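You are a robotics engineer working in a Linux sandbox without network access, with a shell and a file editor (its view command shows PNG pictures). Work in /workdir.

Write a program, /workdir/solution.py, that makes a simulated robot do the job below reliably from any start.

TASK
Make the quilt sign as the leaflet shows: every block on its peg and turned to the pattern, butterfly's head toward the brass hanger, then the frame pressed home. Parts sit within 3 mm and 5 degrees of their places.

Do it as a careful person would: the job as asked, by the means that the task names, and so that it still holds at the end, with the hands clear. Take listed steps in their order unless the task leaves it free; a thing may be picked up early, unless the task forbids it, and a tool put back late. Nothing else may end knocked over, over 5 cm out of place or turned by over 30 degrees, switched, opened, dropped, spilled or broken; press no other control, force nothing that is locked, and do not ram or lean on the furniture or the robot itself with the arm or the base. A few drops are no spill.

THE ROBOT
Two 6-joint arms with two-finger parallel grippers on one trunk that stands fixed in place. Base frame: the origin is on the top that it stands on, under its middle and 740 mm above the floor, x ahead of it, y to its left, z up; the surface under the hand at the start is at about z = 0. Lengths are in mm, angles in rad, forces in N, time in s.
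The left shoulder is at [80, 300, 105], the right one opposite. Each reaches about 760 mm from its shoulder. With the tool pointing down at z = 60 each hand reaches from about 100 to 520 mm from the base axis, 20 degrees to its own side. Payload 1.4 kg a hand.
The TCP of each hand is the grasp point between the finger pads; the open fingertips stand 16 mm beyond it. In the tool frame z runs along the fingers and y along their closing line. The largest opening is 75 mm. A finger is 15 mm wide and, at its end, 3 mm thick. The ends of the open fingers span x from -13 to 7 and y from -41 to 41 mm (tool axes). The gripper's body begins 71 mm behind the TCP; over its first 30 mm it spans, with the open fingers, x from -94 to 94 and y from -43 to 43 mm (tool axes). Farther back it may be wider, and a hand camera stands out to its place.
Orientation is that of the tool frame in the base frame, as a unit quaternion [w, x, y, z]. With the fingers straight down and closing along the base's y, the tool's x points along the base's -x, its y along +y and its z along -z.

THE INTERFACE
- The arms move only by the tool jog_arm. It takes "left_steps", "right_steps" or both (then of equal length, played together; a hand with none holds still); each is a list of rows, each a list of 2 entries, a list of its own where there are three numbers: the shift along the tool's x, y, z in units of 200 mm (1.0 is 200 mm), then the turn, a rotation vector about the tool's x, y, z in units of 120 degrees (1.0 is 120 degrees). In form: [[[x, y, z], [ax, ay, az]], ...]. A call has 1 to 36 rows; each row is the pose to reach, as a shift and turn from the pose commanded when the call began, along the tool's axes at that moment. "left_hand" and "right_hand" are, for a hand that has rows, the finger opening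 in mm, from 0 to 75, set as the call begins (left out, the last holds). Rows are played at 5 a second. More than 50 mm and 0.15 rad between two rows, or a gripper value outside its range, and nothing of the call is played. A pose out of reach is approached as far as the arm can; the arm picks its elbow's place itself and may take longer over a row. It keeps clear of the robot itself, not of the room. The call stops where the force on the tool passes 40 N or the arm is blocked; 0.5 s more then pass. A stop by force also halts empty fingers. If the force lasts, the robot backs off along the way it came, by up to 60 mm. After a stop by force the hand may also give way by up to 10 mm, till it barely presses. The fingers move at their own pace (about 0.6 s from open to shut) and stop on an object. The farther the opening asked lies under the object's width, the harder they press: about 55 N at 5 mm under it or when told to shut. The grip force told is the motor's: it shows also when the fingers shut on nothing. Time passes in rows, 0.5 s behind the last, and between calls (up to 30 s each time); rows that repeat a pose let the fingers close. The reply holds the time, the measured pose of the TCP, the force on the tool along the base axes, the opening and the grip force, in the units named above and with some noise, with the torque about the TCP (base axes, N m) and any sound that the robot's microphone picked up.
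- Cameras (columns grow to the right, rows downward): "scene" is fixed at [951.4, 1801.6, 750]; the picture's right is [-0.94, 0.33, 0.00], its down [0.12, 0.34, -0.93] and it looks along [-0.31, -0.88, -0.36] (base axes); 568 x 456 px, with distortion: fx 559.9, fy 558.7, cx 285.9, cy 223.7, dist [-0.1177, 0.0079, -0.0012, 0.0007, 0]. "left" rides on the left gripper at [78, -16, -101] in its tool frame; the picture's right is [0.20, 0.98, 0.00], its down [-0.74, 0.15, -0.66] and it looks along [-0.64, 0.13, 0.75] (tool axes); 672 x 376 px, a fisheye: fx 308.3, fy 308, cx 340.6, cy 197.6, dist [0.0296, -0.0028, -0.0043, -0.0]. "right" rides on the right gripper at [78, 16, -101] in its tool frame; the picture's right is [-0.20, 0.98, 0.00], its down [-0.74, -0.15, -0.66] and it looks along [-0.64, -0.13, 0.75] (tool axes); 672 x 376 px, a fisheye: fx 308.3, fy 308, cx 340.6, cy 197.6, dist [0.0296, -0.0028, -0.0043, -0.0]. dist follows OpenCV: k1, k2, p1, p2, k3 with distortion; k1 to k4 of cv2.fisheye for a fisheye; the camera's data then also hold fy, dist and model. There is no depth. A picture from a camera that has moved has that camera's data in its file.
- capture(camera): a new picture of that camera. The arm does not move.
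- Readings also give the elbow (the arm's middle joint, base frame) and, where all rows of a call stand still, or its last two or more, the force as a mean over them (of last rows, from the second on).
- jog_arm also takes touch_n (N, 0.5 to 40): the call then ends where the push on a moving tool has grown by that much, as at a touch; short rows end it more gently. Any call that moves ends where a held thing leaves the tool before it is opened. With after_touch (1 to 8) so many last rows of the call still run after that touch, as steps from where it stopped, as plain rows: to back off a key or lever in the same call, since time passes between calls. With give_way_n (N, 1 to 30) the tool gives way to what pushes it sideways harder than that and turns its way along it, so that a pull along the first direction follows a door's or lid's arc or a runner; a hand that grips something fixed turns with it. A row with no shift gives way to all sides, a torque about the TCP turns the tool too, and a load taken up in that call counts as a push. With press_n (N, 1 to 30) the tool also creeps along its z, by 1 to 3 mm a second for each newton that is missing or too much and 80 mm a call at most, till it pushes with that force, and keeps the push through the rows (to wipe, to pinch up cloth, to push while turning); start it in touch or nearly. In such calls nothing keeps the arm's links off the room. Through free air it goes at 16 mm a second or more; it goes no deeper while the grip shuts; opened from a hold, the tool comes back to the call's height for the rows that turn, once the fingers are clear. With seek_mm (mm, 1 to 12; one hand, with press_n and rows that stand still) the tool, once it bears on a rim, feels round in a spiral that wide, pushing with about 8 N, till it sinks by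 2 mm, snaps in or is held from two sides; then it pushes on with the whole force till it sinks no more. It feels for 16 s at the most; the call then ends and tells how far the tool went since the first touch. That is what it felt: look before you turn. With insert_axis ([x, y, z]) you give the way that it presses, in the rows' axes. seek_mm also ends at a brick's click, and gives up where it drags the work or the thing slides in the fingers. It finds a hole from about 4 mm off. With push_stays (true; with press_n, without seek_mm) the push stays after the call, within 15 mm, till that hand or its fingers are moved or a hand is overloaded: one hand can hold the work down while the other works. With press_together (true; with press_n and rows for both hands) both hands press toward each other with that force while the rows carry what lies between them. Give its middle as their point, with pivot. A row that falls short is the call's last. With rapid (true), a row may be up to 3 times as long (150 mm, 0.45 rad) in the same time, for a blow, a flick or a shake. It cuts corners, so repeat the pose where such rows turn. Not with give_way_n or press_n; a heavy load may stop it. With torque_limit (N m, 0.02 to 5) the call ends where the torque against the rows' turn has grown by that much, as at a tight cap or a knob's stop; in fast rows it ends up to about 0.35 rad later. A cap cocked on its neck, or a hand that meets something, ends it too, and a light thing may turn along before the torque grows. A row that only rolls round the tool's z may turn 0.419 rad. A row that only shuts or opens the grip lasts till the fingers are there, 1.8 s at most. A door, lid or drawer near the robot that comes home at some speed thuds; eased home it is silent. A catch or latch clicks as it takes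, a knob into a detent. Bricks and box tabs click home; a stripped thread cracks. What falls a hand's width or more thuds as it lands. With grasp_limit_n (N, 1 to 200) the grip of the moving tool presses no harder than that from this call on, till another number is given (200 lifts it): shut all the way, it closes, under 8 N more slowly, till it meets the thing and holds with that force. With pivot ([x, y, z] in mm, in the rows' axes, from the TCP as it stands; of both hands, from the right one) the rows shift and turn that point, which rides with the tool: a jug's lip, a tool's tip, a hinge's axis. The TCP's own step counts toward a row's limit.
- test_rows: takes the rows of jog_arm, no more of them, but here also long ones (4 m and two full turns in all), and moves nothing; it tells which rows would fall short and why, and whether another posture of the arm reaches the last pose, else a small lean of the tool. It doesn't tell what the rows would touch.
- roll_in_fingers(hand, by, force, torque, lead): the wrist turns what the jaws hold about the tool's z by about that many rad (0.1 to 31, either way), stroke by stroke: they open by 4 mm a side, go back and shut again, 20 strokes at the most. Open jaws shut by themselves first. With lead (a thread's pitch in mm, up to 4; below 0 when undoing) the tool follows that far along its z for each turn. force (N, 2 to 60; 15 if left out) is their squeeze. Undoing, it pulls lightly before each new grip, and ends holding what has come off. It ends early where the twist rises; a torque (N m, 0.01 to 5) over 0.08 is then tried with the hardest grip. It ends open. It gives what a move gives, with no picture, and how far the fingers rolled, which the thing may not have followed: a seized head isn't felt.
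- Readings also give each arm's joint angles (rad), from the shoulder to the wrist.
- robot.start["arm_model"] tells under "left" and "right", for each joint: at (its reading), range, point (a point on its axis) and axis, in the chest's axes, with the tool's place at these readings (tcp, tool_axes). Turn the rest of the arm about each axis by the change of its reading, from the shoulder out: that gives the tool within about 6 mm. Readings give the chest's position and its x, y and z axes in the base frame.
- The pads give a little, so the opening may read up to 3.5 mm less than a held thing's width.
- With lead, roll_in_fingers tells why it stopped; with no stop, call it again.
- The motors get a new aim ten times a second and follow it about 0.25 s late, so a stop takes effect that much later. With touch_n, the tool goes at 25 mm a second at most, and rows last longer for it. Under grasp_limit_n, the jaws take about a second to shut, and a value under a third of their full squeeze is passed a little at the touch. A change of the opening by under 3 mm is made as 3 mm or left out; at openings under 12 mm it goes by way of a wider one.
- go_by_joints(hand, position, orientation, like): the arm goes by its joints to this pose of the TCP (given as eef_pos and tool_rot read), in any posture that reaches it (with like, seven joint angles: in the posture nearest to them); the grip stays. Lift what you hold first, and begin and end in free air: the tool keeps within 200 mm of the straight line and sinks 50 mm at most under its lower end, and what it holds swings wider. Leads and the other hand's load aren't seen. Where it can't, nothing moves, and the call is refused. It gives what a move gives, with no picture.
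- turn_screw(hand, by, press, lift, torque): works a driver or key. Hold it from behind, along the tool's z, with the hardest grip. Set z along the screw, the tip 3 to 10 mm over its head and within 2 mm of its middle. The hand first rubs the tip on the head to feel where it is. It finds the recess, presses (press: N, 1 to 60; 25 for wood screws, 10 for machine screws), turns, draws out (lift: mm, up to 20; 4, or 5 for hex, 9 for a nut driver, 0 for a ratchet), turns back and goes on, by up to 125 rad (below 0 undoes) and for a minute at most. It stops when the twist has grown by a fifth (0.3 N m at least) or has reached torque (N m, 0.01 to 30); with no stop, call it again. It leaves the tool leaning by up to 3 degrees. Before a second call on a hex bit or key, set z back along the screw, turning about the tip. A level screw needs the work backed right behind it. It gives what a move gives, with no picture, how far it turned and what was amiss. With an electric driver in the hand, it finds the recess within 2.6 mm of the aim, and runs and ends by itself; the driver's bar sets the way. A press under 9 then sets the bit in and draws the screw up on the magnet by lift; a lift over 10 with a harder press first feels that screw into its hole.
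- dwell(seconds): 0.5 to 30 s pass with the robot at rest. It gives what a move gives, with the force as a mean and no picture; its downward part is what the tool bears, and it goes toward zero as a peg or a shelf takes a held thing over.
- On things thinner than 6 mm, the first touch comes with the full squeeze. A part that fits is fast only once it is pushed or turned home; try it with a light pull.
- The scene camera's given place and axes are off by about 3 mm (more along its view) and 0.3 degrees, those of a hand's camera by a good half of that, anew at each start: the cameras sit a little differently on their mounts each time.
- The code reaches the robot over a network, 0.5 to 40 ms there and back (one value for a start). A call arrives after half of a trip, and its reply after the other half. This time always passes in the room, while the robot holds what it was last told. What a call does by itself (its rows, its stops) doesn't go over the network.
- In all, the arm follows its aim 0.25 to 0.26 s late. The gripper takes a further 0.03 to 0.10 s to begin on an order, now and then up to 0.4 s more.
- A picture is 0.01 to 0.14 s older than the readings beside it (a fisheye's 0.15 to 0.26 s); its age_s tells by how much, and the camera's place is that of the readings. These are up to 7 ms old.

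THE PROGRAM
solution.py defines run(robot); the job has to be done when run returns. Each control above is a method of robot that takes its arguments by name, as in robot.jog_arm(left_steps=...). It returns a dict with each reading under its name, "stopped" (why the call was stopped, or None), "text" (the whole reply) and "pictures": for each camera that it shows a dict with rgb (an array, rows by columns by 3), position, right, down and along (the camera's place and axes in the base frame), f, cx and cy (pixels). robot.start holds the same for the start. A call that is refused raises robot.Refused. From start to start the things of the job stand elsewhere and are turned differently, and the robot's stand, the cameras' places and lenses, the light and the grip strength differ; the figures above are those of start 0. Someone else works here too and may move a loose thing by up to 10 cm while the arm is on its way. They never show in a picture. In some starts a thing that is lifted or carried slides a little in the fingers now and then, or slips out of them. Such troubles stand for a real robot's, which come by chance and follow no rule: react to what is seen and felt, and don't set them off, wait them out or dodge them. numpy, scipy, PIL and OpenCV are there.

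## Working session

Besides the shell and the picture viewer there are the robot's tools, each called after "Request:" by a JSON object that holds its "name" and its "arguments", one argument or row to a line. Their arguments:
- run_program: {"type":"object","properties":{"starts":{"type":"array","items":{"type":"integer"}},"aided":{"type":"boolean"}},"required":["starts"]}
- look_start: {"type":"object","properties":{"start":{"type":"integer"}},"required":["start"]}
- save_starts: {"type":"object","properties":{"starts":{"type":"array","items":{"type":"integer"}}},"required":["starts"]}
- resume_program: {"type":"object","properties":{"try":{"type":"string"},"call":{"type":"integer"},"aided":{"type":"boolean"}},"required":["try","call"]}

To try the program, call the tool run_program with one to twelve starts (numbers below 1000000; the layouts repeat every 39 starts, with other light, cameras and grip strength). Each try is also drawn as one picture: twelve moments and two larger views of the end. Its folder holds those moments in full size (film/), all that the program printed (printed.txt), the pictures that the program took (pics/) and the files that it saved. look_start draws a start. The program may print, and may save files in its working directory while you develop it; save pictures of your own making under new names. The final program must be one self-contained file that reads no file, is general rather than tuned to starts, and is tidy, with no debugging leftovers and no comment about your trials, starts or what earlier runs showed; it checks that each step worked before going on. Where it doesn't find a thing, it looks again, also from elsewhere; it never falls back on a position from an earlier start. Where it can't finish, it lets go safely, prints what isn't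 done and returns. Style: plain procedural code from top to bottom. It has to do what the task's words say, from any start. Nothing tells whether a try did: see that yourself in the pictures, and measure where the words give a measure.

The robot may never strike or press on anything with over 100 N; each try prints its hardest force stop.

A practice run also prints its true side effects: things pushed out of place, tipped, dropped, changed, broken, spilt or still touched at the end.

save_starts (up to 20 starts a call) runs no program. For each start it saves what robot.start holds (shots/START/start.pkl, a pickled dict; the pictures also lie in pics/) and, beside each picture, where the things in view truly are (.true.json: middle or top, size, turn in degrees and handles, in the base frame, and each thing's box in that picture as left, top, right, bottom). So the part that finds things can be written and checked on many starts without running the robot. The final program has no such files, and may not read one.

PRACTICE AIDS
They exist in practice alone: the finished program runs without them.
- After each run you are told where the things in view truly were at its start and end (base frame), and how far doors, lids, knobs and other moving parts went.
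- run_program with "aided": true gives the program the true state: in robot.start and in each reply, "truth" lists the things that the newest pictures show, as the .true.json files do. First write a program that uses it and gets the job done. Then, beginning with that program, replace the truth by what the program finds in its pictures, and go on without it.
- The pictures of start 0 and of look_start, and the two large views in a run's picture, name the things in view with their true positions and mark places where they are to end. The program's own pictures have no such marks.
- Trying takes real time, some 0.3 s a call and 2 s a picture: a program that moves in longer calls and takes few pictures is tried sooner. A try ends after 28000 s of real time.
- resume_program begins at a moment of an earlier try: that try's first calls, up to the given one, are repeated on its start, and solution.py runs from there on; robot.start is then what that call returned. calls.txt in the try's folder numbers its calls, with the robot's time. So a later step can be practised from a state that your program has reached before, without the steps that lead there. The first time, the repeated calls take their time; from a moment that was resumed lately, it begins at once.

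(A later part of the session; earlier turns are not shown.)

```bash
cd /workdir; cat src/b_vision.py
```

```text
# ---------------------------------------------------------------- pictures

def project(view, points):
    """Pixels of points that are given in the frame of a fisheye camera."""
    k = view["dist"]
    r = np.hypot(points[..., 0], points[..., 1]) + 1e-9
    t = np.arctan2(r, points[..., 2])
    t2 = np.minimum(t * t, 2.5)
    scale = t * (1 + t2 * (k[0] + t2 * (k[1] + t2 * (k[2] + t2 * k[3])))) / r
    return np.stack([view["cx"] + view["f"] * scale * points[..., 0],
                     view["cy"] + view["fy"] * scale * points[..., 1]], -1)


def rays(view, pixels):
    k = view["dist"]
    x, y = (pixels[..., 0] - view["cx"]) / view["f"], (pixels[..., 1] - view["cy"]) / view["fy"]
    d = np.hypot(x, y) + 1e-9
    t = d
    for _ in range(6):
        t2 = t * t
        t = d / (1 + t2 * (k[0] + t2 * (k[1] + t2 * (k[2] + t2 * k[3]))))
    return np.stack([np.sin(t) * x / d, np.sin(t) * y / d, np.cos(t)], -1)


def sample(image, pixels):
    grid = pixels.reshape(len(pixels), -1, 2).astype(np.float32)
    values = cv2.remap(image, grid[..., 0], grid[..., 1], cv2.INTER_LINEAR)
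    return values.reshape(pixels.shape[:-1] + image.shape[2:])


def nominal_mount(hand):
    mirror = np.diag([1, SIDE[hand], 1])
    axes = mirror @ CAMERA_AXES @ np.diag([SIDE[hand], 1, 1])
    return pose(Rotation.from_matrix(axes).as_matrix(), mirror @ CAMERA_AT)


def finger_outlines(hand, gap):
    return (FINGER_OUTLINES + np.array([[[0, -gap / 2, 0]], [[0, gap / 2, 0]]])) * [1, SIDE[hand], 1]


def table_tint(rgb):
    """Where the green table top lies in this camera's (log R/G, log B/G)."""
    soft = cv2.GaussianBlur(rgb.astype(np.float32), (0, 0), 2) + 8
    u, v = np.log(soft[..., 0] / soft[..., 1]), np.log(soft[..., 2] / soft[..., 1])
    near = (u > -0.18) & (u < 0.07) & (v > -0.38) & (v < -0.12) & (soft[..., 1] > 65)
    return np.array([np.median(u[near]), np.median(v[near])]) if near.any() else np.array([-0.03, -0.24])


def make_view(picture, hand, gap, mount, tint):
    """A hand's picture with its colour layers and the mask of what the gripper leaves in sight."""
    view = {key: picture[key] for key in ("f", "fy", "cx", "cy", "dist")}
    view["image"] = picture["rgb"].astype(np.float32)
    soft = cv2.GaussianBlur(view["image"], (0, 0), 0.9) + 8
    u = np.log(soft[..., 0] / soft[..., 1]) - tint[0]
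    v = np.log(soft[..., 2] / soft[..., 1]) - tint[1]
    light = soft.max(2)
    layers = {"red": (u > 0.42) & (v > 0.02 - 0.25 * (u - 0.42)) & (light > 50),
              "green": (u < -0.17) & (v < 0.0) & (light > 30),
              "blue": (v > 0.46) & (light > 30),
              "butterfly": (v < -0.42 - 0.2 * np.maximum(u, 0)) & (light > 50),
              "brass": (v < -0.36 - 0.2 * np.maximum(u, 0)) & (light > 45),
              "table": (u > -0.12) & (u < 0.07) & (abs(v) < 0.13) & (light > 55),
              "cream": (u + v > 0.12) & (u < 0.27) & (v > -0.04) & (v < 0.3) & (light > 110),
              "peg": (u > 0.34) & (u < 0.8) & (v < 0.05) & (v > -0.6),
              "frame": (u > 0.25) & (u < 0.7) & (v < 0.2) & (v > -0.4) & (light < 175)}
    view.update({name: layer.astype(np.float32) for name, layer in layers.items()})
    view["body"] = np.max([view[name] for name in ("cream", "red", "green", "blue", "butterfly")], 0)
    view["light"] = light
    view.update(redness=u.astype(np.float32), blueness=v.astype(np.float32))  #D
    height, width = light.shape
    clear = np.zeros((height, width), np.uint8)
    cv2.circle(clear, (round(view["cx"]), round(view["cy"])), round(1.07 * view["f"]), 1, -1)
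    clear[[0, -1]] = clear[:, [0, -1]] = 0
    body = np.array([[8, -25 - gap / 2, -66], [8, 25 + gap / 2, -66]])
    for outline in list(finger_outlines(hand, gap)) + [body]:
        steps = np.linspace(0, len(outline) - 1, 30)
        dense = np.stack([np.interp(steps, np.arange(len(outline)), c) for c in outline.T], -1)
        pixels = project(view, apply(inverse(mount), dense))
        pixels = np.vstack([[pixels[0, 0], height], pixels, [pixels[-1, 0], height]])
        cv2.fillPoly(clear, [np.round(pixels).astype(np.int32)], 0)
    view["clear"] = cv2.erode(clear, np.ones((7, 7), np.uint8)).astype(np.float32)
    return view


# ---------------------------------------------------------------- fitting edge models to a picture

# What the inner side of an edge looks like against the outer one, as weights of log R, G and B.
ANY, LIGHTER, DARKER = (0, 0, 0), (1, 1, 1), (-1, -1, -1)
CONTRAST = {"red": (1, -1, 0), "green": (-1, 1, 0), "blue": (-1, 0, 1), "butterfly": (1, 0, -1)}
PAINT_INSET, BEVEL = 0.35, 0.6
WING_OUTLINE = np.array([[3.4, -12.8], [8.4, -17.8], [14.5, -14.8], [16.2, -8.0], [10.8, -2.4],
                         [16.8, 1.4], [21.2, 10.6], [20.2, 16.5], [12.5, 16.3], [4.2, 9.6]])


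def edge(a, b, count, contrast, weight=1.0, margin=0.1):
    """Points along an edge as rows: place, direction, contrast, weight. Its inner side lies to the left."""
    a, b = np.array(a, float), np.array(b, float)
    places = a + np.linspace(margin, 1 - margin, count)[:, None] * (b - a)
    rest = np.r_[(b - a) / np.linalg.norm(b - a), contrast, weight]
    return np.hstack([places, np.tile(rest, (count, 1))])


def moved_edges(T, edges):
    return np.hstack([apply(T, edges[:, :3]), edges[:, 3:6] @ T[:3, :3].T, edges[:, 6:]])


def box(T, half, top):
    return T @ flat(0, 0, top / 2), np.array([half, half, top / 2]) if np.isscalar(half) else np.r_[half, top / 2]


def corners(T, half, margin):
    """Points all over the edges of a box that is widened by the margin."""
    signs = np.array([[x, y, z] for x in (-1, 0, 1) for y in (-1, 0, 1) for z in (-1, 1)])
    return apply(T, signs * (half + [margin, margin, 0]))


def unhidden(edges, eye, boxes):
    """The edge points that none of the boxes covers from this eye point."""
    keep = np.ones(len(edges), bool)
    for T, half in boxes:
        start = apply(inverse(T), eye)
        way = apply(inverse(T), edges[:, :3]) - start + 1e-9
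        low, high = (-half - 1.2 - start) / way, (half + 1.2 - start) / way
        enter, leave = np.minimum(low, high).max(1), np.maximum(low, high).min(1)
        keep &= ~((enter < leave) & (enter < 1) & (leave > 0))
    return edges[keep]


def block_edges(kind, eye):
    h, top = BLOCK_HALF, BLOCK_TOP
    if kind == "butterfly":
        wing = np.c_[WING_OUTLINE, np.full(len(WING_OUTLINE), top)]
        parts = [edge(a, b, 2, DARKER, 0.5, 0.3) for line in (wing, wing[::-1] * [-1, 1, 1]) for a, b in zip(line, line[1:])]
    else:
        parts = [edge([-h, h, top], [h, -h, top], 14, DARKER)]
    facing = [(eye @ turn(2, k * QUARTER))[0] - h for k in range(4)]
    for k in range(4):
        turned_away = facing[k] < 0.1 * eye[2]
        if kind != "butterfly" and k < 2:
            side = [edge([h - PAINT_INSET, -h, top], [h - PAINT_INSET, h, top], 10, CONTRAST[kind])]
        elif kind == "butterfly" and turned_away:
            side = [edge([h, -h, top], [h, h, top], 10, CONTRAST[kind])]
        else:
            in_shadow = turned_away and np.linalg.norm(eye) < 185
            side = [edge([h, -h, top], [h, h, top], 10, ANY if in_shadow else LIGHTER)]
        if facing[k] > 0.25 * eye[2]:
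            side.append(edge([h, -h, 0], [h, h, 0], 8, ANY, 0.3))
            if facing[(k + 1) % 4] < 0:
                side.append(edge([h, h, 0], [h, h, top], 3, ANY, 0.3, 0.25))
            if facing[k - 1] < 0:
                side.append(edge([h, -h, top], [h, -h, 0], 3, ANY, 0.3, 0.25))
        parts.append(moved_edges(flat(0, 0, 0, k * QUARTER), np.vstack(side)))
    return np.vstack(parts)


def body_edges(eye):
    """The edges of a block's body that show from this eye point, whichever way up it lies."""
    T, half = box(np.eye(4), BLOCK_HALF, BLOCK_TOP)
    parts = [np.zeros((0, 10))]
    for axis in range(3):
        for signs in np.roll([[0, -1, -1], [0, -1, 1], [0, 1, -1], [0, 1, 1]], axis, 1):
            faces = (signs * (eye - T[:3, 3]) > half).sum()
            middle, way = T[:3, 3] + signs * half, np.eye(3)[axis] * half
            parts += [edge(middle - way, middle + way, int(half[axis] / 2.5), ANY, 1 / faces ** 2)] if faces else []
    return np.vstack(parts)


def peg_edges(eye):
    corners = np.array([[x * half, y * half, z] for x in (-1, 1) for y in (-1, 1) for half, z in
                        ((PEG_HALF, FIELD_TOP), (PEG_HALF, PEG_SHOULDER), (PEG_TIP_HALF, PEG_TOP))])
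    seen = (corners - eye)[:, :2] / (eye[2] - corners[:, 2:])
    hull = cv2.convexHull(seen.astype(np.float32), returnPoints=False)[:, 0]
    pairs = [(corners[i], corners[j]) for i, j in zip(hull, np.roll(hull, -1))]
    return np.vstack([edge(a, b, 3, DARKER, margin=0.25) for a, b in pairs if np.linalg.norm(a - b) > 9])


def board_edges(placed, eye):
    """The board's rim, its bare pegs and the blocks on it; placed maps slots to their blocks' poses."""
    rim = edge([BOARD_HALF, -55, RIM_TOP], [BOARD_HALF, 55, RIM_TOP], 20, LIGHTER, 0.7, 0.0)
    parts = [moved_edges(flat(0, 0, 0, k * QUARTER), rim) for k in range(4)]
    for slot in PATTERN:
        if slot not in placed:
            T = flat(slot[0] * PITCH, slot[1] * PITCH, 0)
            parts.append(moved_edges(T, peg_edges(eye - T[:3, 3])))
    boxes = {slot: box(T, BLOCK_HALF, BLOCK_TOP) for slot, T in placed.items()}
    parts = [unhidden(np.vstack(parts), eye, boxes.values())]
    for slot, T in placed.items():
        own = moved_edges(T, block_edges(PATTERN[slot][0], apply(inverse(T), eye)))
        own[:, 9] *= 0.3
        parts.append(unhidden(own, eye, [b for other, b in boxes.items() if other != slot]))
    return np.vstack(parts)


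def frame_edges(eye):
    parts, h, top = [], FRAME_HALF, FRAME_TOP
    eyes = eye @ turn(2, np.arange(4) * QUARTER)
    wall_shows = eyes[:, 0] > h + 0.15 * eye[2]
    for k in range(4):
        a, outer = (h - BEVEL, LIGHTER) if eyes[k, 0] > h + 10 else (h, CONTRAST["red"])
        b, inner = (FRAME_INNER + BEVEL, LIGHTER) if eyes[k, 0] < FRAME_INNER - 10 else (FRAME_INNER, CONTRAST["red"])
        side = [edge([a, -a, top], [a, a, top], 24, outer, margin=0.04), edge([b, b, top], [b, -b, top], 20, inner, margin=0.05)]
        for edges, table_ends, contrast in zip(side, (h + 70, FRAME_INNER + 12), (ANY, LIGHTER)):
            behind = edges[:, :2] + (edges[:, :2] - eyes[k, :2]) * top / max(eye[2] - top, 1)
            edges[abs(behind).max(1) > table_ends, 6:9] = contrast
        if wall_shows[k]:
            side.append(edge([h, -a, 0], [h, a, 0], 16, DARKER, 0.6))
            if not wall_shows[(k + 1) % 4]:
                side.append(edge([h, h, 0], [h, h, top], 6, DARKER))
            if not wall_shows[k - 1]:
                side.append(edge([h, -h, top], [h, -h, 0], 6, DARKER))
        parts.append(moved_edges(flat(0, 0, 0, k * QUARTER), np.vstack(side)))
    return np.vstack(parts)


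def find_edges(view, edges, reach_mm, mask=True):
    """For edge points in the camera's frame: which are in sight, which were found, and where."""
    pixels = project(view, edges[:, :3])
    along = project(view, edges[:, :3] + 0.01 * edges[:, 3:6]) - pixels
    along /= np.linalg.norm(along, axis=1)[:, None] + 1e-12
    inward = np.c_[along[:, 1], -along[:, 0]]
    reach = np.clip(reach_mm * view["f"] / np.linalg.norm(edges[:, :3], axis=1), 1.5, 16)[:, None]
    offsets = np.arange(-np.ceil(reach.max()) - 3, np.ceil(reach.max()) + 3.1, 0.5)
    lines = pixels[:, None] + offsets[:, None] * inward[:, None]
    colours = sum(sample(view["image"], lines + k * along[:, None]) for k in (-1, 0, 1)) / 3
    slope = 2 * np.linalg.norm(ndimage.gaussian_filter1d(colours, 1.4, axis=1, order=1), axis=2)
    logs = np.log(colours + 8)
    agrees = np.einsum("nsc,nc->ns", np.roll(logs, -3, 1) - np.roll(logs, 3, 1), edges[:, 6:9]) >= 0
    clear = sample(view["clear"], lines) > 0.5 if mask else np.ones(slope.shape, bool)
    peak = (slope > np.roll(slope, 1, 1)) & (slope >= np.roll(slope, -1, 1)) & (slope > 7)
    score = np.sqrt(slope) * np.exp(-0.5 * (offsets / reach) ** 2) * (peak & agrees & clear & (abs(offsets) <= reach))
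    rows, best = np.arange(len(edges)), score.argmax(1).clip(1, len(offsets) - 2)
    before, at, after = slope[rows, best - 1], slope[rows, best], slope[rows, best + 1]
    shift = offsets[best] + 0.25 * np.clip((before - after) / (before - 2 * at + after - 1e-9), -2, 2)
    return clear[:, len(offsets) // 2], score[rows, best] > 0, pixels + shift[:, None] * inward, inward


def fit_model(view, model, guess, prior, reaches, boxes=(), mask=True):
    """Refines a thing's pose in the camera's frame. model(eye) gives its edges, boxes may hide some.
    Gives the pose, what the picture tells of it, the number of edge points in sight, and the share and number that fit."""
    T = guess
    for reach in reaches:
        edges = model(inverse(T)[:3, 3])
        edges = unhidden(edges, inverse(T)[:3, 3], [(inverse(T) @ B, half) for B, half in boxes])
        if len(edges) < 6:
            return {"pose": guess, "info": np.zeros((6, 6)), "sight": 0, "share": 0.0, "count": 0}
        in_sight, found, pixels, inward = find_edges(view, moved_edges(T, edges), reach, mask)
        points = edges[:, :3]
        pixels_per_mm = view["f"] / np.linalg.norm(apply(T, points), axis=1)
        scale = np.maximum(0.5, 0.3 * reach * pixels_per_mm)
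        nudges = [from_step(step) for step in np.eye(6) * 1e-4]
        for _ in range(4):
            errors = np.array([((project(view, apply(T @ N, points)) - pixels) * inward).sum(1)
                               for N in [np.eye(4)] + nudges])
            J = (errors[1:] - errors[0]).T / 1e-4
            weights = edges[:, 9] * found * in_sight / (1 + (errors[0] / scale) ** 2) / 0.4 ** 2
            info = J.T @ (weights[:, None] * J)
            pull = J.T @ (weights * errors[0]) + prior @ to_step(inverse(guess) @ T)
            T = T @ from_step(-np.linalg.solve(info + prior, pull))
    fits = found & in_sight & (abs(errors[0]) < np.maximum(0.9, 0.5 * pixels_per_mm))
    share = edges[fits, 9].sum() / max(edges[in_sight, 9].sum(), 1e-9)
    return {"pose": T, "info": info, "sight": in_sight.sum(), "share": share, "count": fits.sum()}


def measure_mount(view, hand, gap):
    """The camera's true place on the hand, from where it sees the open fingers."""
    parts = []
    for outline, sense in zip(finger_outlines(hand, gap), (-SIDE[hand], SIDE[hand])):
        for k, count in ((1, 12), (2, 8), (4, 3), (5, 14)):
            parts.append(edge(*outline[k:k + 2][::sense], count, DARKER))
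        parts.append(edge(*outline[3:5][::sense], 2, DARKER, margin=0.4))
    fit = fit_model(view, lambda eye: np.vstack(parts), inverse(nominal_mount(hand)), spread(3, 3, 0.05, 0.05),
                    (4, 2, 1, 0.6), mask=False)
    return inverse(fit["pose"]), fit["share"]


# ---------------------------------------------------------------- finding things in top views

def top_view(view, camera, layers, centre, half, cell, z):
    """The named layers as seen from above on the plane at z, and where that plane is in sight."""
    steps = np.arange(-half, half + cell / 2, cell)
    x, y = np.meshgrid(centre[0] + steps, centre[1] + steps)
    points = apply(inverse(camera), np.stack([x, y, np.full(x.shape, z)], -1))
    pixels = project(view, points)
    return np.stack([sample(view[name], pixels) for name in layers], -1), sample(view["clear"], pixels)


def upright_view(view, camera, layer, centre, half, cell, low, high):
    """A top view of what shows the layer's colour both at the low and at the high level."""
    levels = [top_view(view, camera, [layer], centre, half, cell, z) for z in (low, high)]
    return np.minimum(*[shown[..., 0] * clear for shown, clear in levels])


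def best_match(image, shape, size, centre, cell, yaws):
    """The score and pose with which the weights shape(x, y) fit a top view best."""
    steps = np.arange(-(size // cell), size // cell + 1) * cell
    x, y = np.meshgrid(steps, steps)
    best = (-np.inf, None)
    for yaw in yaws:
        c, s = np.cos(yaw), np.sin(yaw)
        weights = shape(c * x + s * y, c * y - s * x).astype(np.float32)
        scores = cv2.matchTemplate(image.astype(np.float32), weights / abs(weights).sum(), cv2.TM_CCORR)
        row, column = np.unravel_index(scores.argmax(), scores.shape)
        if scores[row, column] > best[0]:
            shift = (np.array([column, row]) - (len(scores) - 1) / 2) * cell
            best = (scores[row, column], flat(centre[0] + shift[0], centre[1] + shift[1], 0, yaw))
    return best


def triangle_shape(x, y):
    depth = np.minimum(BLOCK_HALF - np.maximum(x, y), (x + y) / np.sqrt(2))
    return np.where(depth > 0, 1.0, -1.0 * ((depth > -7) & (np.hypot(x, y) < 40)))


def wings(x, y):
    upper = np.hypot((0.74 * (abs(x) - 12) + 0.67 * (y - 8)) / 11.5, (0.74 * (y - 8) - 0.67 * (abs(x) - 12)) / 6.5)
    return (upper < 1) | (np.hypot((abs(x) - 9) / 6.3, (y + 10) / 7.3) < 1) | ((abs(x) < 2) & (abs(y + 1) < 10))


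def butterfly_shape(x, y):
    square = np.maximum(abs(x), abs(y))
    return np.where(square < BLOCK_HALF, 1.0 - 2.0 * wings(x, y), -0.3 * (square < BLOCK_HALF + 6))


def paint_on_top(view, T, contrast, keep):
    """The colour contrast at points on the part keep(x, y) of a block's top, as far as it is in sight."""
    x, y = (a.ravel() for a in np.meshgrid(*[np.arange(-21, 22, 2.0)] * 2))
    pixels = project(view, apply(T, np.c_[x, y, np.full(len(x), BLOCK_TOP)][keep(x, y)]))
    return (np.log(sample(view["image"], pixels) + 8) @ contrast)[sample(view["clear"], pixels) > 0.5]


def face_score(view, T, kind):
    """From 0 to about 1: how well the top of a block at this pose shows the kind's pattern, turned that way."""
    if kind == "butterfly":
        parts = (lambda x, y: wings(x, y) & ~(wings(x, -y) & wings(y, x) & wings(y, -x)),
                 lambda x, y: ~wings(x, y) & (wings(x, -y) | wings(y, x) | wings(y, -x)))
    else:
        parts = (lambda x, y: x + y > 5, lambda x, y: x + y < -5)
    painted, plain = (paint_on_top(view, T, CONTRAST["red" if kind == "butterfly" else kind], part) for part in parts)
    if min(len(painted), len(plain)) < 20 or painted.mean() - plain.mean() < 0.08:
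        return 0.0
    middle = (painted.mean() + plain.mean()) / 2
    return ((painted > middle).mean() - (plain > middle).mean()) / (0.6 if kind == "butterfly" else 1)


def table_around(view, T):
    """The share of bare table in a ring around a block."""
    angles = np.arange(0, 2 * np.pi, 0.1)
    ring = np.c_[np.cos(angles), np.sin(angles), 0 * angles]
    ring *= (BLOCK_HALF + 7) / abs(ring).max(1)[:, None]
    values = layer_at(view, "table", apply(T, ring), [box(T, BLOCK_HALF, BLOCK_TOP)])
    return values.mean() if len(values) > 5 else 0.0


def layer_at(view, layer, points, boxes=()):
    """A layer's values at those of the points, in the camera's frame, that are in sight."""
    points = unhidden(points, np.zeros(3), boxes)
    pixels = project(view, points) if len(points) else np.full((1, 2), -1.0)
    return sample(view[layer], pixels)[sample(view["clear"], pixels) > 0.5]


def fit_thing(view, kind, guess, prior, reaches=(4, 2.5, 1.2, 0.7), boxes=()):
    """A fit of the frame, of a block by its pattern or of a block's mere body, which also tells whether it is to be trusted."""
    if kind == "frame":
        fit = fit_model(view, frame_edges, guess, prior, reaches, boxes)
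        fit["good"] = fit["share"] > 0.6 and fit["count"] >= 45
    elif kind == "body":
        fit = fit_model(view, body_edges, guess, prior, reaches, boxes)
        fit["good"] = fit["share"] > 0.72 and fit["count"] >= 20
    else:
        fit = fit_model(view, lambda eye: block_edges(kind, eye), guess, prior, reaches, boxes)
        fit["face"] = face_score(view, fit["pose"], kind)
        fit["good"] = fit["share"] > 0.7 and fit["count"] >= 26 and fit["face"] > 0.7
    fit.update(kind=kind, range=np.linalg.norm(fit["pose"][:3, 3]))
    return fit


def merit(fit):
    return fit["good"] + fit["share"] + fit["count"] / 300


def block_guesses(view, camera, kind, base_z):
    """Rough poses of the blocks of this kind that lie face up at about this height."""
    guesses = []
    mask = (view[kind] * view["clear"] * view["light"] > 60).astype(np.uint8)
    if kind == "butterfly":
        mask = cv2.morphologyEx(mask, cv2.MORPH_CLOSE, np.ones((5, 5), np.uint8))
    _, _, stats, middles = cv2.connectedComponentsWithStats(mask)
    for area, middle in zip(stats[1:, 4], middles[1:]):
        ray = camera[:3, :3] @ rays(view, middle)
        if area < 30 or ray[2] > -0.3:
            continue
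        distance = (base_z + BLOCK_TOP - camera[2, 3]) / ray[2]
        centre = camera[:3, 3] + distance * ray
        size = area * (distance / view["f"]) ** 2 / -ray[2]
        if 350 < size < (6000 if kind == "butterfly" else 2600) and distance < 750:
            layer, clear = top_view(view, camera, [kind], centre, 70, 2, base_z + BLOCK_TOP)
            shape = butterfly_shape if kind == "butterfly" else triangle_shape
            score, T = best_match((2 * layer[..., 0] - 1) * clear, shape, 42, centre, 2, np.arange(0, 360, 5) * DEG)
            guesses += [flat(0, 0, base_z) @ T] if score > 0.35 else []
    return guesses


def find_blocks(view, camera):
    """The blocks that lie face up on the table, each as a fit with its pose in the camera's frame."""
    found = []
    for kind in ("butterfly", "red", "green", "blue"):
        for T in block_guesses(view, camera, kind, 0):
            fit = fit_thing(view, kind, inverse(camera) @ T, spread(10, 8, 3, 10))
            if fit["good"] and all(np.linalg.norm((fit["pose"] - other["pose"])[:3, 3]) > 35 for other in found):
                found.append(fit)
    return found


def peg_shape(x, y):
    on_peg = np.maximum(abs(wrap(x, PITCH)), abs(wrap(y, PITCH))) < PEG_HALF + 1
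    square = np.maximum(abs(x), abs(y))
    return np.where(on_peg & (square < FIELD_HALF), 1.0, -0.13 * (square < BOARD_HALF))


def hanger_scores(view, T):
    """For each quarter turn of a board, how much brass shows where its hanger would then be."""
    x, y = (a.ravel() for a in np.meshgrid(np.arange(-14, 15, 2.0), BOARD_HALF + np.arange(6, 34, 2.0)))
    places = [apply(T @ flat(0, 0, 0, k * QUARTER), np.c_[x, y, np.full(len(x), 3.0)]) for k in range(4)]
    return np.array([(sample(view["brass"], project(view, p)) * sample(view["clear"], project(view, p))).mean()
                     for p in places])


def find_board(view, camera, prior):
    """The bare board as a fit, in any of its four turns, or None."""
    centre = camera[:2, 3] + 200 * camera[:2, 2]
    image = upright_view(view, camera, "peg", centre, 480, 4, FIELD_TOP + 3, PEG_SHOULDER)
    score, T = best_match(image, peg_shape, 132, centre, 4, np.arange(0, 90, 4) * DEG)
    if score < 0.1:
        return None
    fit = fit_model(view, lambda eye: board_edges({}, eye), inverse(camera) @ T, prior, (8, 6, 4, 2.5, 1.2, 0.7))
    return fit if fit["share"] > 0.6 and fit["count"] >= 80 else None


def frame_shape(x, y):
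    square = np.maximum(abs(x), abs(y))
    ring = (square < FRAME_HALF + 2) & (square > FRAME_INNER - 2)
    return np.where(ring, 1.0, -0.4 * ((square < FRAME_INNER - 8) | (abs(square - FRAME_HALF - 14) < 6)))


def frame_guesses(view, camera, base_z):
    """Rough poses, close together, of the frame if it lies at about this height."""
    centre = camera[:2, 3] + 250 * camera[:2, 2]
    image = upright_view(view, camera, "frame", centre, 520, 4, base_z + (20 if base_z else 2), base_z + FRAME_TOP - 2)
    score, T = best_match(image, frame_shape, 176, centre, 4, np.arange(0, 90, 4) * DEG)
    return [T @ flat(x, y, base_z) for x, y in ((0, 0), (14, 0), (-14, 0), (0, 14), (0, -14)) if score > 0.12]


def find_frame(view, camera):
    """The frame on the table as a fit, in any of its four turns, or None."""
    fits = [fit_thing(view, "frame", inverse(camera) @ T, spread(30, 0.5, 0.2, 10), (10, 7, 4, 2.5, 1.2))
            for T in frame_guesses(view, camera, 0)]
    return max((f for f in fits if f["share"] > 0.78 and f["count"] >= 70), key=merit, default=None)


def fit_on_peg(view, kind, seat, boxes):
    """The fit of a block that sits home on a peg. As it has no play there, a match counts for more."""
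    fit = fit_thing(view, kind, seat, spread(0.25, 0.15, 0.15, 0.5), (1.6, 1.1, 0.7), boxes)
    return dict(fit, share=fit["share"] + 0.15, good=fit["share"] > 0.65 and fit["count"] >= 26 and fit["face"] > 0.7)


def fit_askew(view, kind, guess, boxes):
    """Fits of a thing that may lie on something and lean any way."""
    top, lean = (flat(0, 0, FRAME_TOP), 9 * DEG) if kind == "frame" else (flat(0, 0, BLOCK_TOP), 22 * DEG)
    leans = [np.eye(3)] + [turn(axis, angle) for axis in (0, 1) for angle in (lean, -lean)]
    return [fit_thing(view, kind, guess @ top @ pose(R, np.zeros(3)) @ inverse(top), spread(12, 15, 15, 10),
                      (9, 6, 4, 2.5, 1.2, 0.7), boxes) for R in leans]


def patches(view, camera, near, z, half):
    """The poses of the two patches of a block's colours at this height that are most like a face of this half width."""
    beyond = lambda x, y: np.maximum(abs(x) - BLOCK_HALF, abs(y) - half)
    shape = lambda x, y: np.where(beyond(x, y) < 0, 1.0, -0.4 * (beyond(x, y) < 6))
    layer, clear = top_view(view, camera, ["body"], near, 222, 3, z)
    image, found = layer[..., 0] * clear, []
    for _ in range(2):
        score, T = best_match(image, shape, 45, near, 3, np.arange(0, 180, 6) * DEG)
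        found += [T] if score > 0.25 else []
        cv2.circle(image, np.round((T[:2, 3] - near + 222) / 3).astype(int).tolist(), 12, 0, -1)
    return found


def fit_toppled(view, camera, near, boxes):
    """Fits of a block's body that stands on edge, lies on its face or leans. Level ones count for more."""
    fits = []
    for half, height, angle, axes in ((BLOCK_TOP / 2, 2 * BLOCK_HALF, QUARTER, (0,)), (BLOCK_HALF, BLOCK_TOP, np.pi, (0, 1))):
        leans = [(0, 0)] + [(axis, lean * DEG) for axis in axes for lean in (-28, 28)]
        for z in (0, FIELD_TOP, PEG_TOP, SIGN_TOP):
            for T in patches(view, camera, near, z + height, half):
                for axis, lean in leans:
                    R = turn(axis, lean) @ turn(0, angle)
                    guess = inverse(camera) @ T @ pose(R, [0, 0, z + height / 2]) @ flat(0, 0, -BLOCK_TOP / 2)
                    prior = spread(10, 10, 12, 12) if lean else turned(spread(8, 2, 1.5, 12), R)
                    fit = fit_thing(view, "body", guess, prior, (9, 6, 4, 2.5, 1.2, 0.7), boxes)
                    coloured = layer_at(view, "body", corners(*box(fit["pose"] @ flat(0, 0, 3), BLOCK_HALF - 5, BLOCK_TOP - 6), 0), boxes)
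                    if fit["count"] >= 32 and coloured.sum() > 0.3 * max(len(coloured), 10):
                        fits.append(dict(fit, share=fit["share"] - (0.13 if lean else 0.03)))
    return fits


def painted_side_up(view, fit, kind):
    """Turns the fit of a block's body over where its paint says so. It isn't trusted unless a broad side is in sight."""
    over = pose(turn(0, np.pi), [0, 0, BLOCK_TOP])
    T = max([fit["pose"], fit["pose"] @ over], key=lambda T: inverse(T)[2, 3])
    painted = max(face_score(view, T @ flat(0, 0, 0, k * QUARTER), kind) for k in range(4)) > 0.7
    fit["paint"] = max(face_score(view, T @ flat(0, 0, 0, k * QUARTER), kind) for k in range(4))  #D
    return dict(fit, pose=T if painted else T @ over, good=fit["good"] and inverse(T)[2, 3] - BLOCK_TOP > 0.12 * fit["range"])
```

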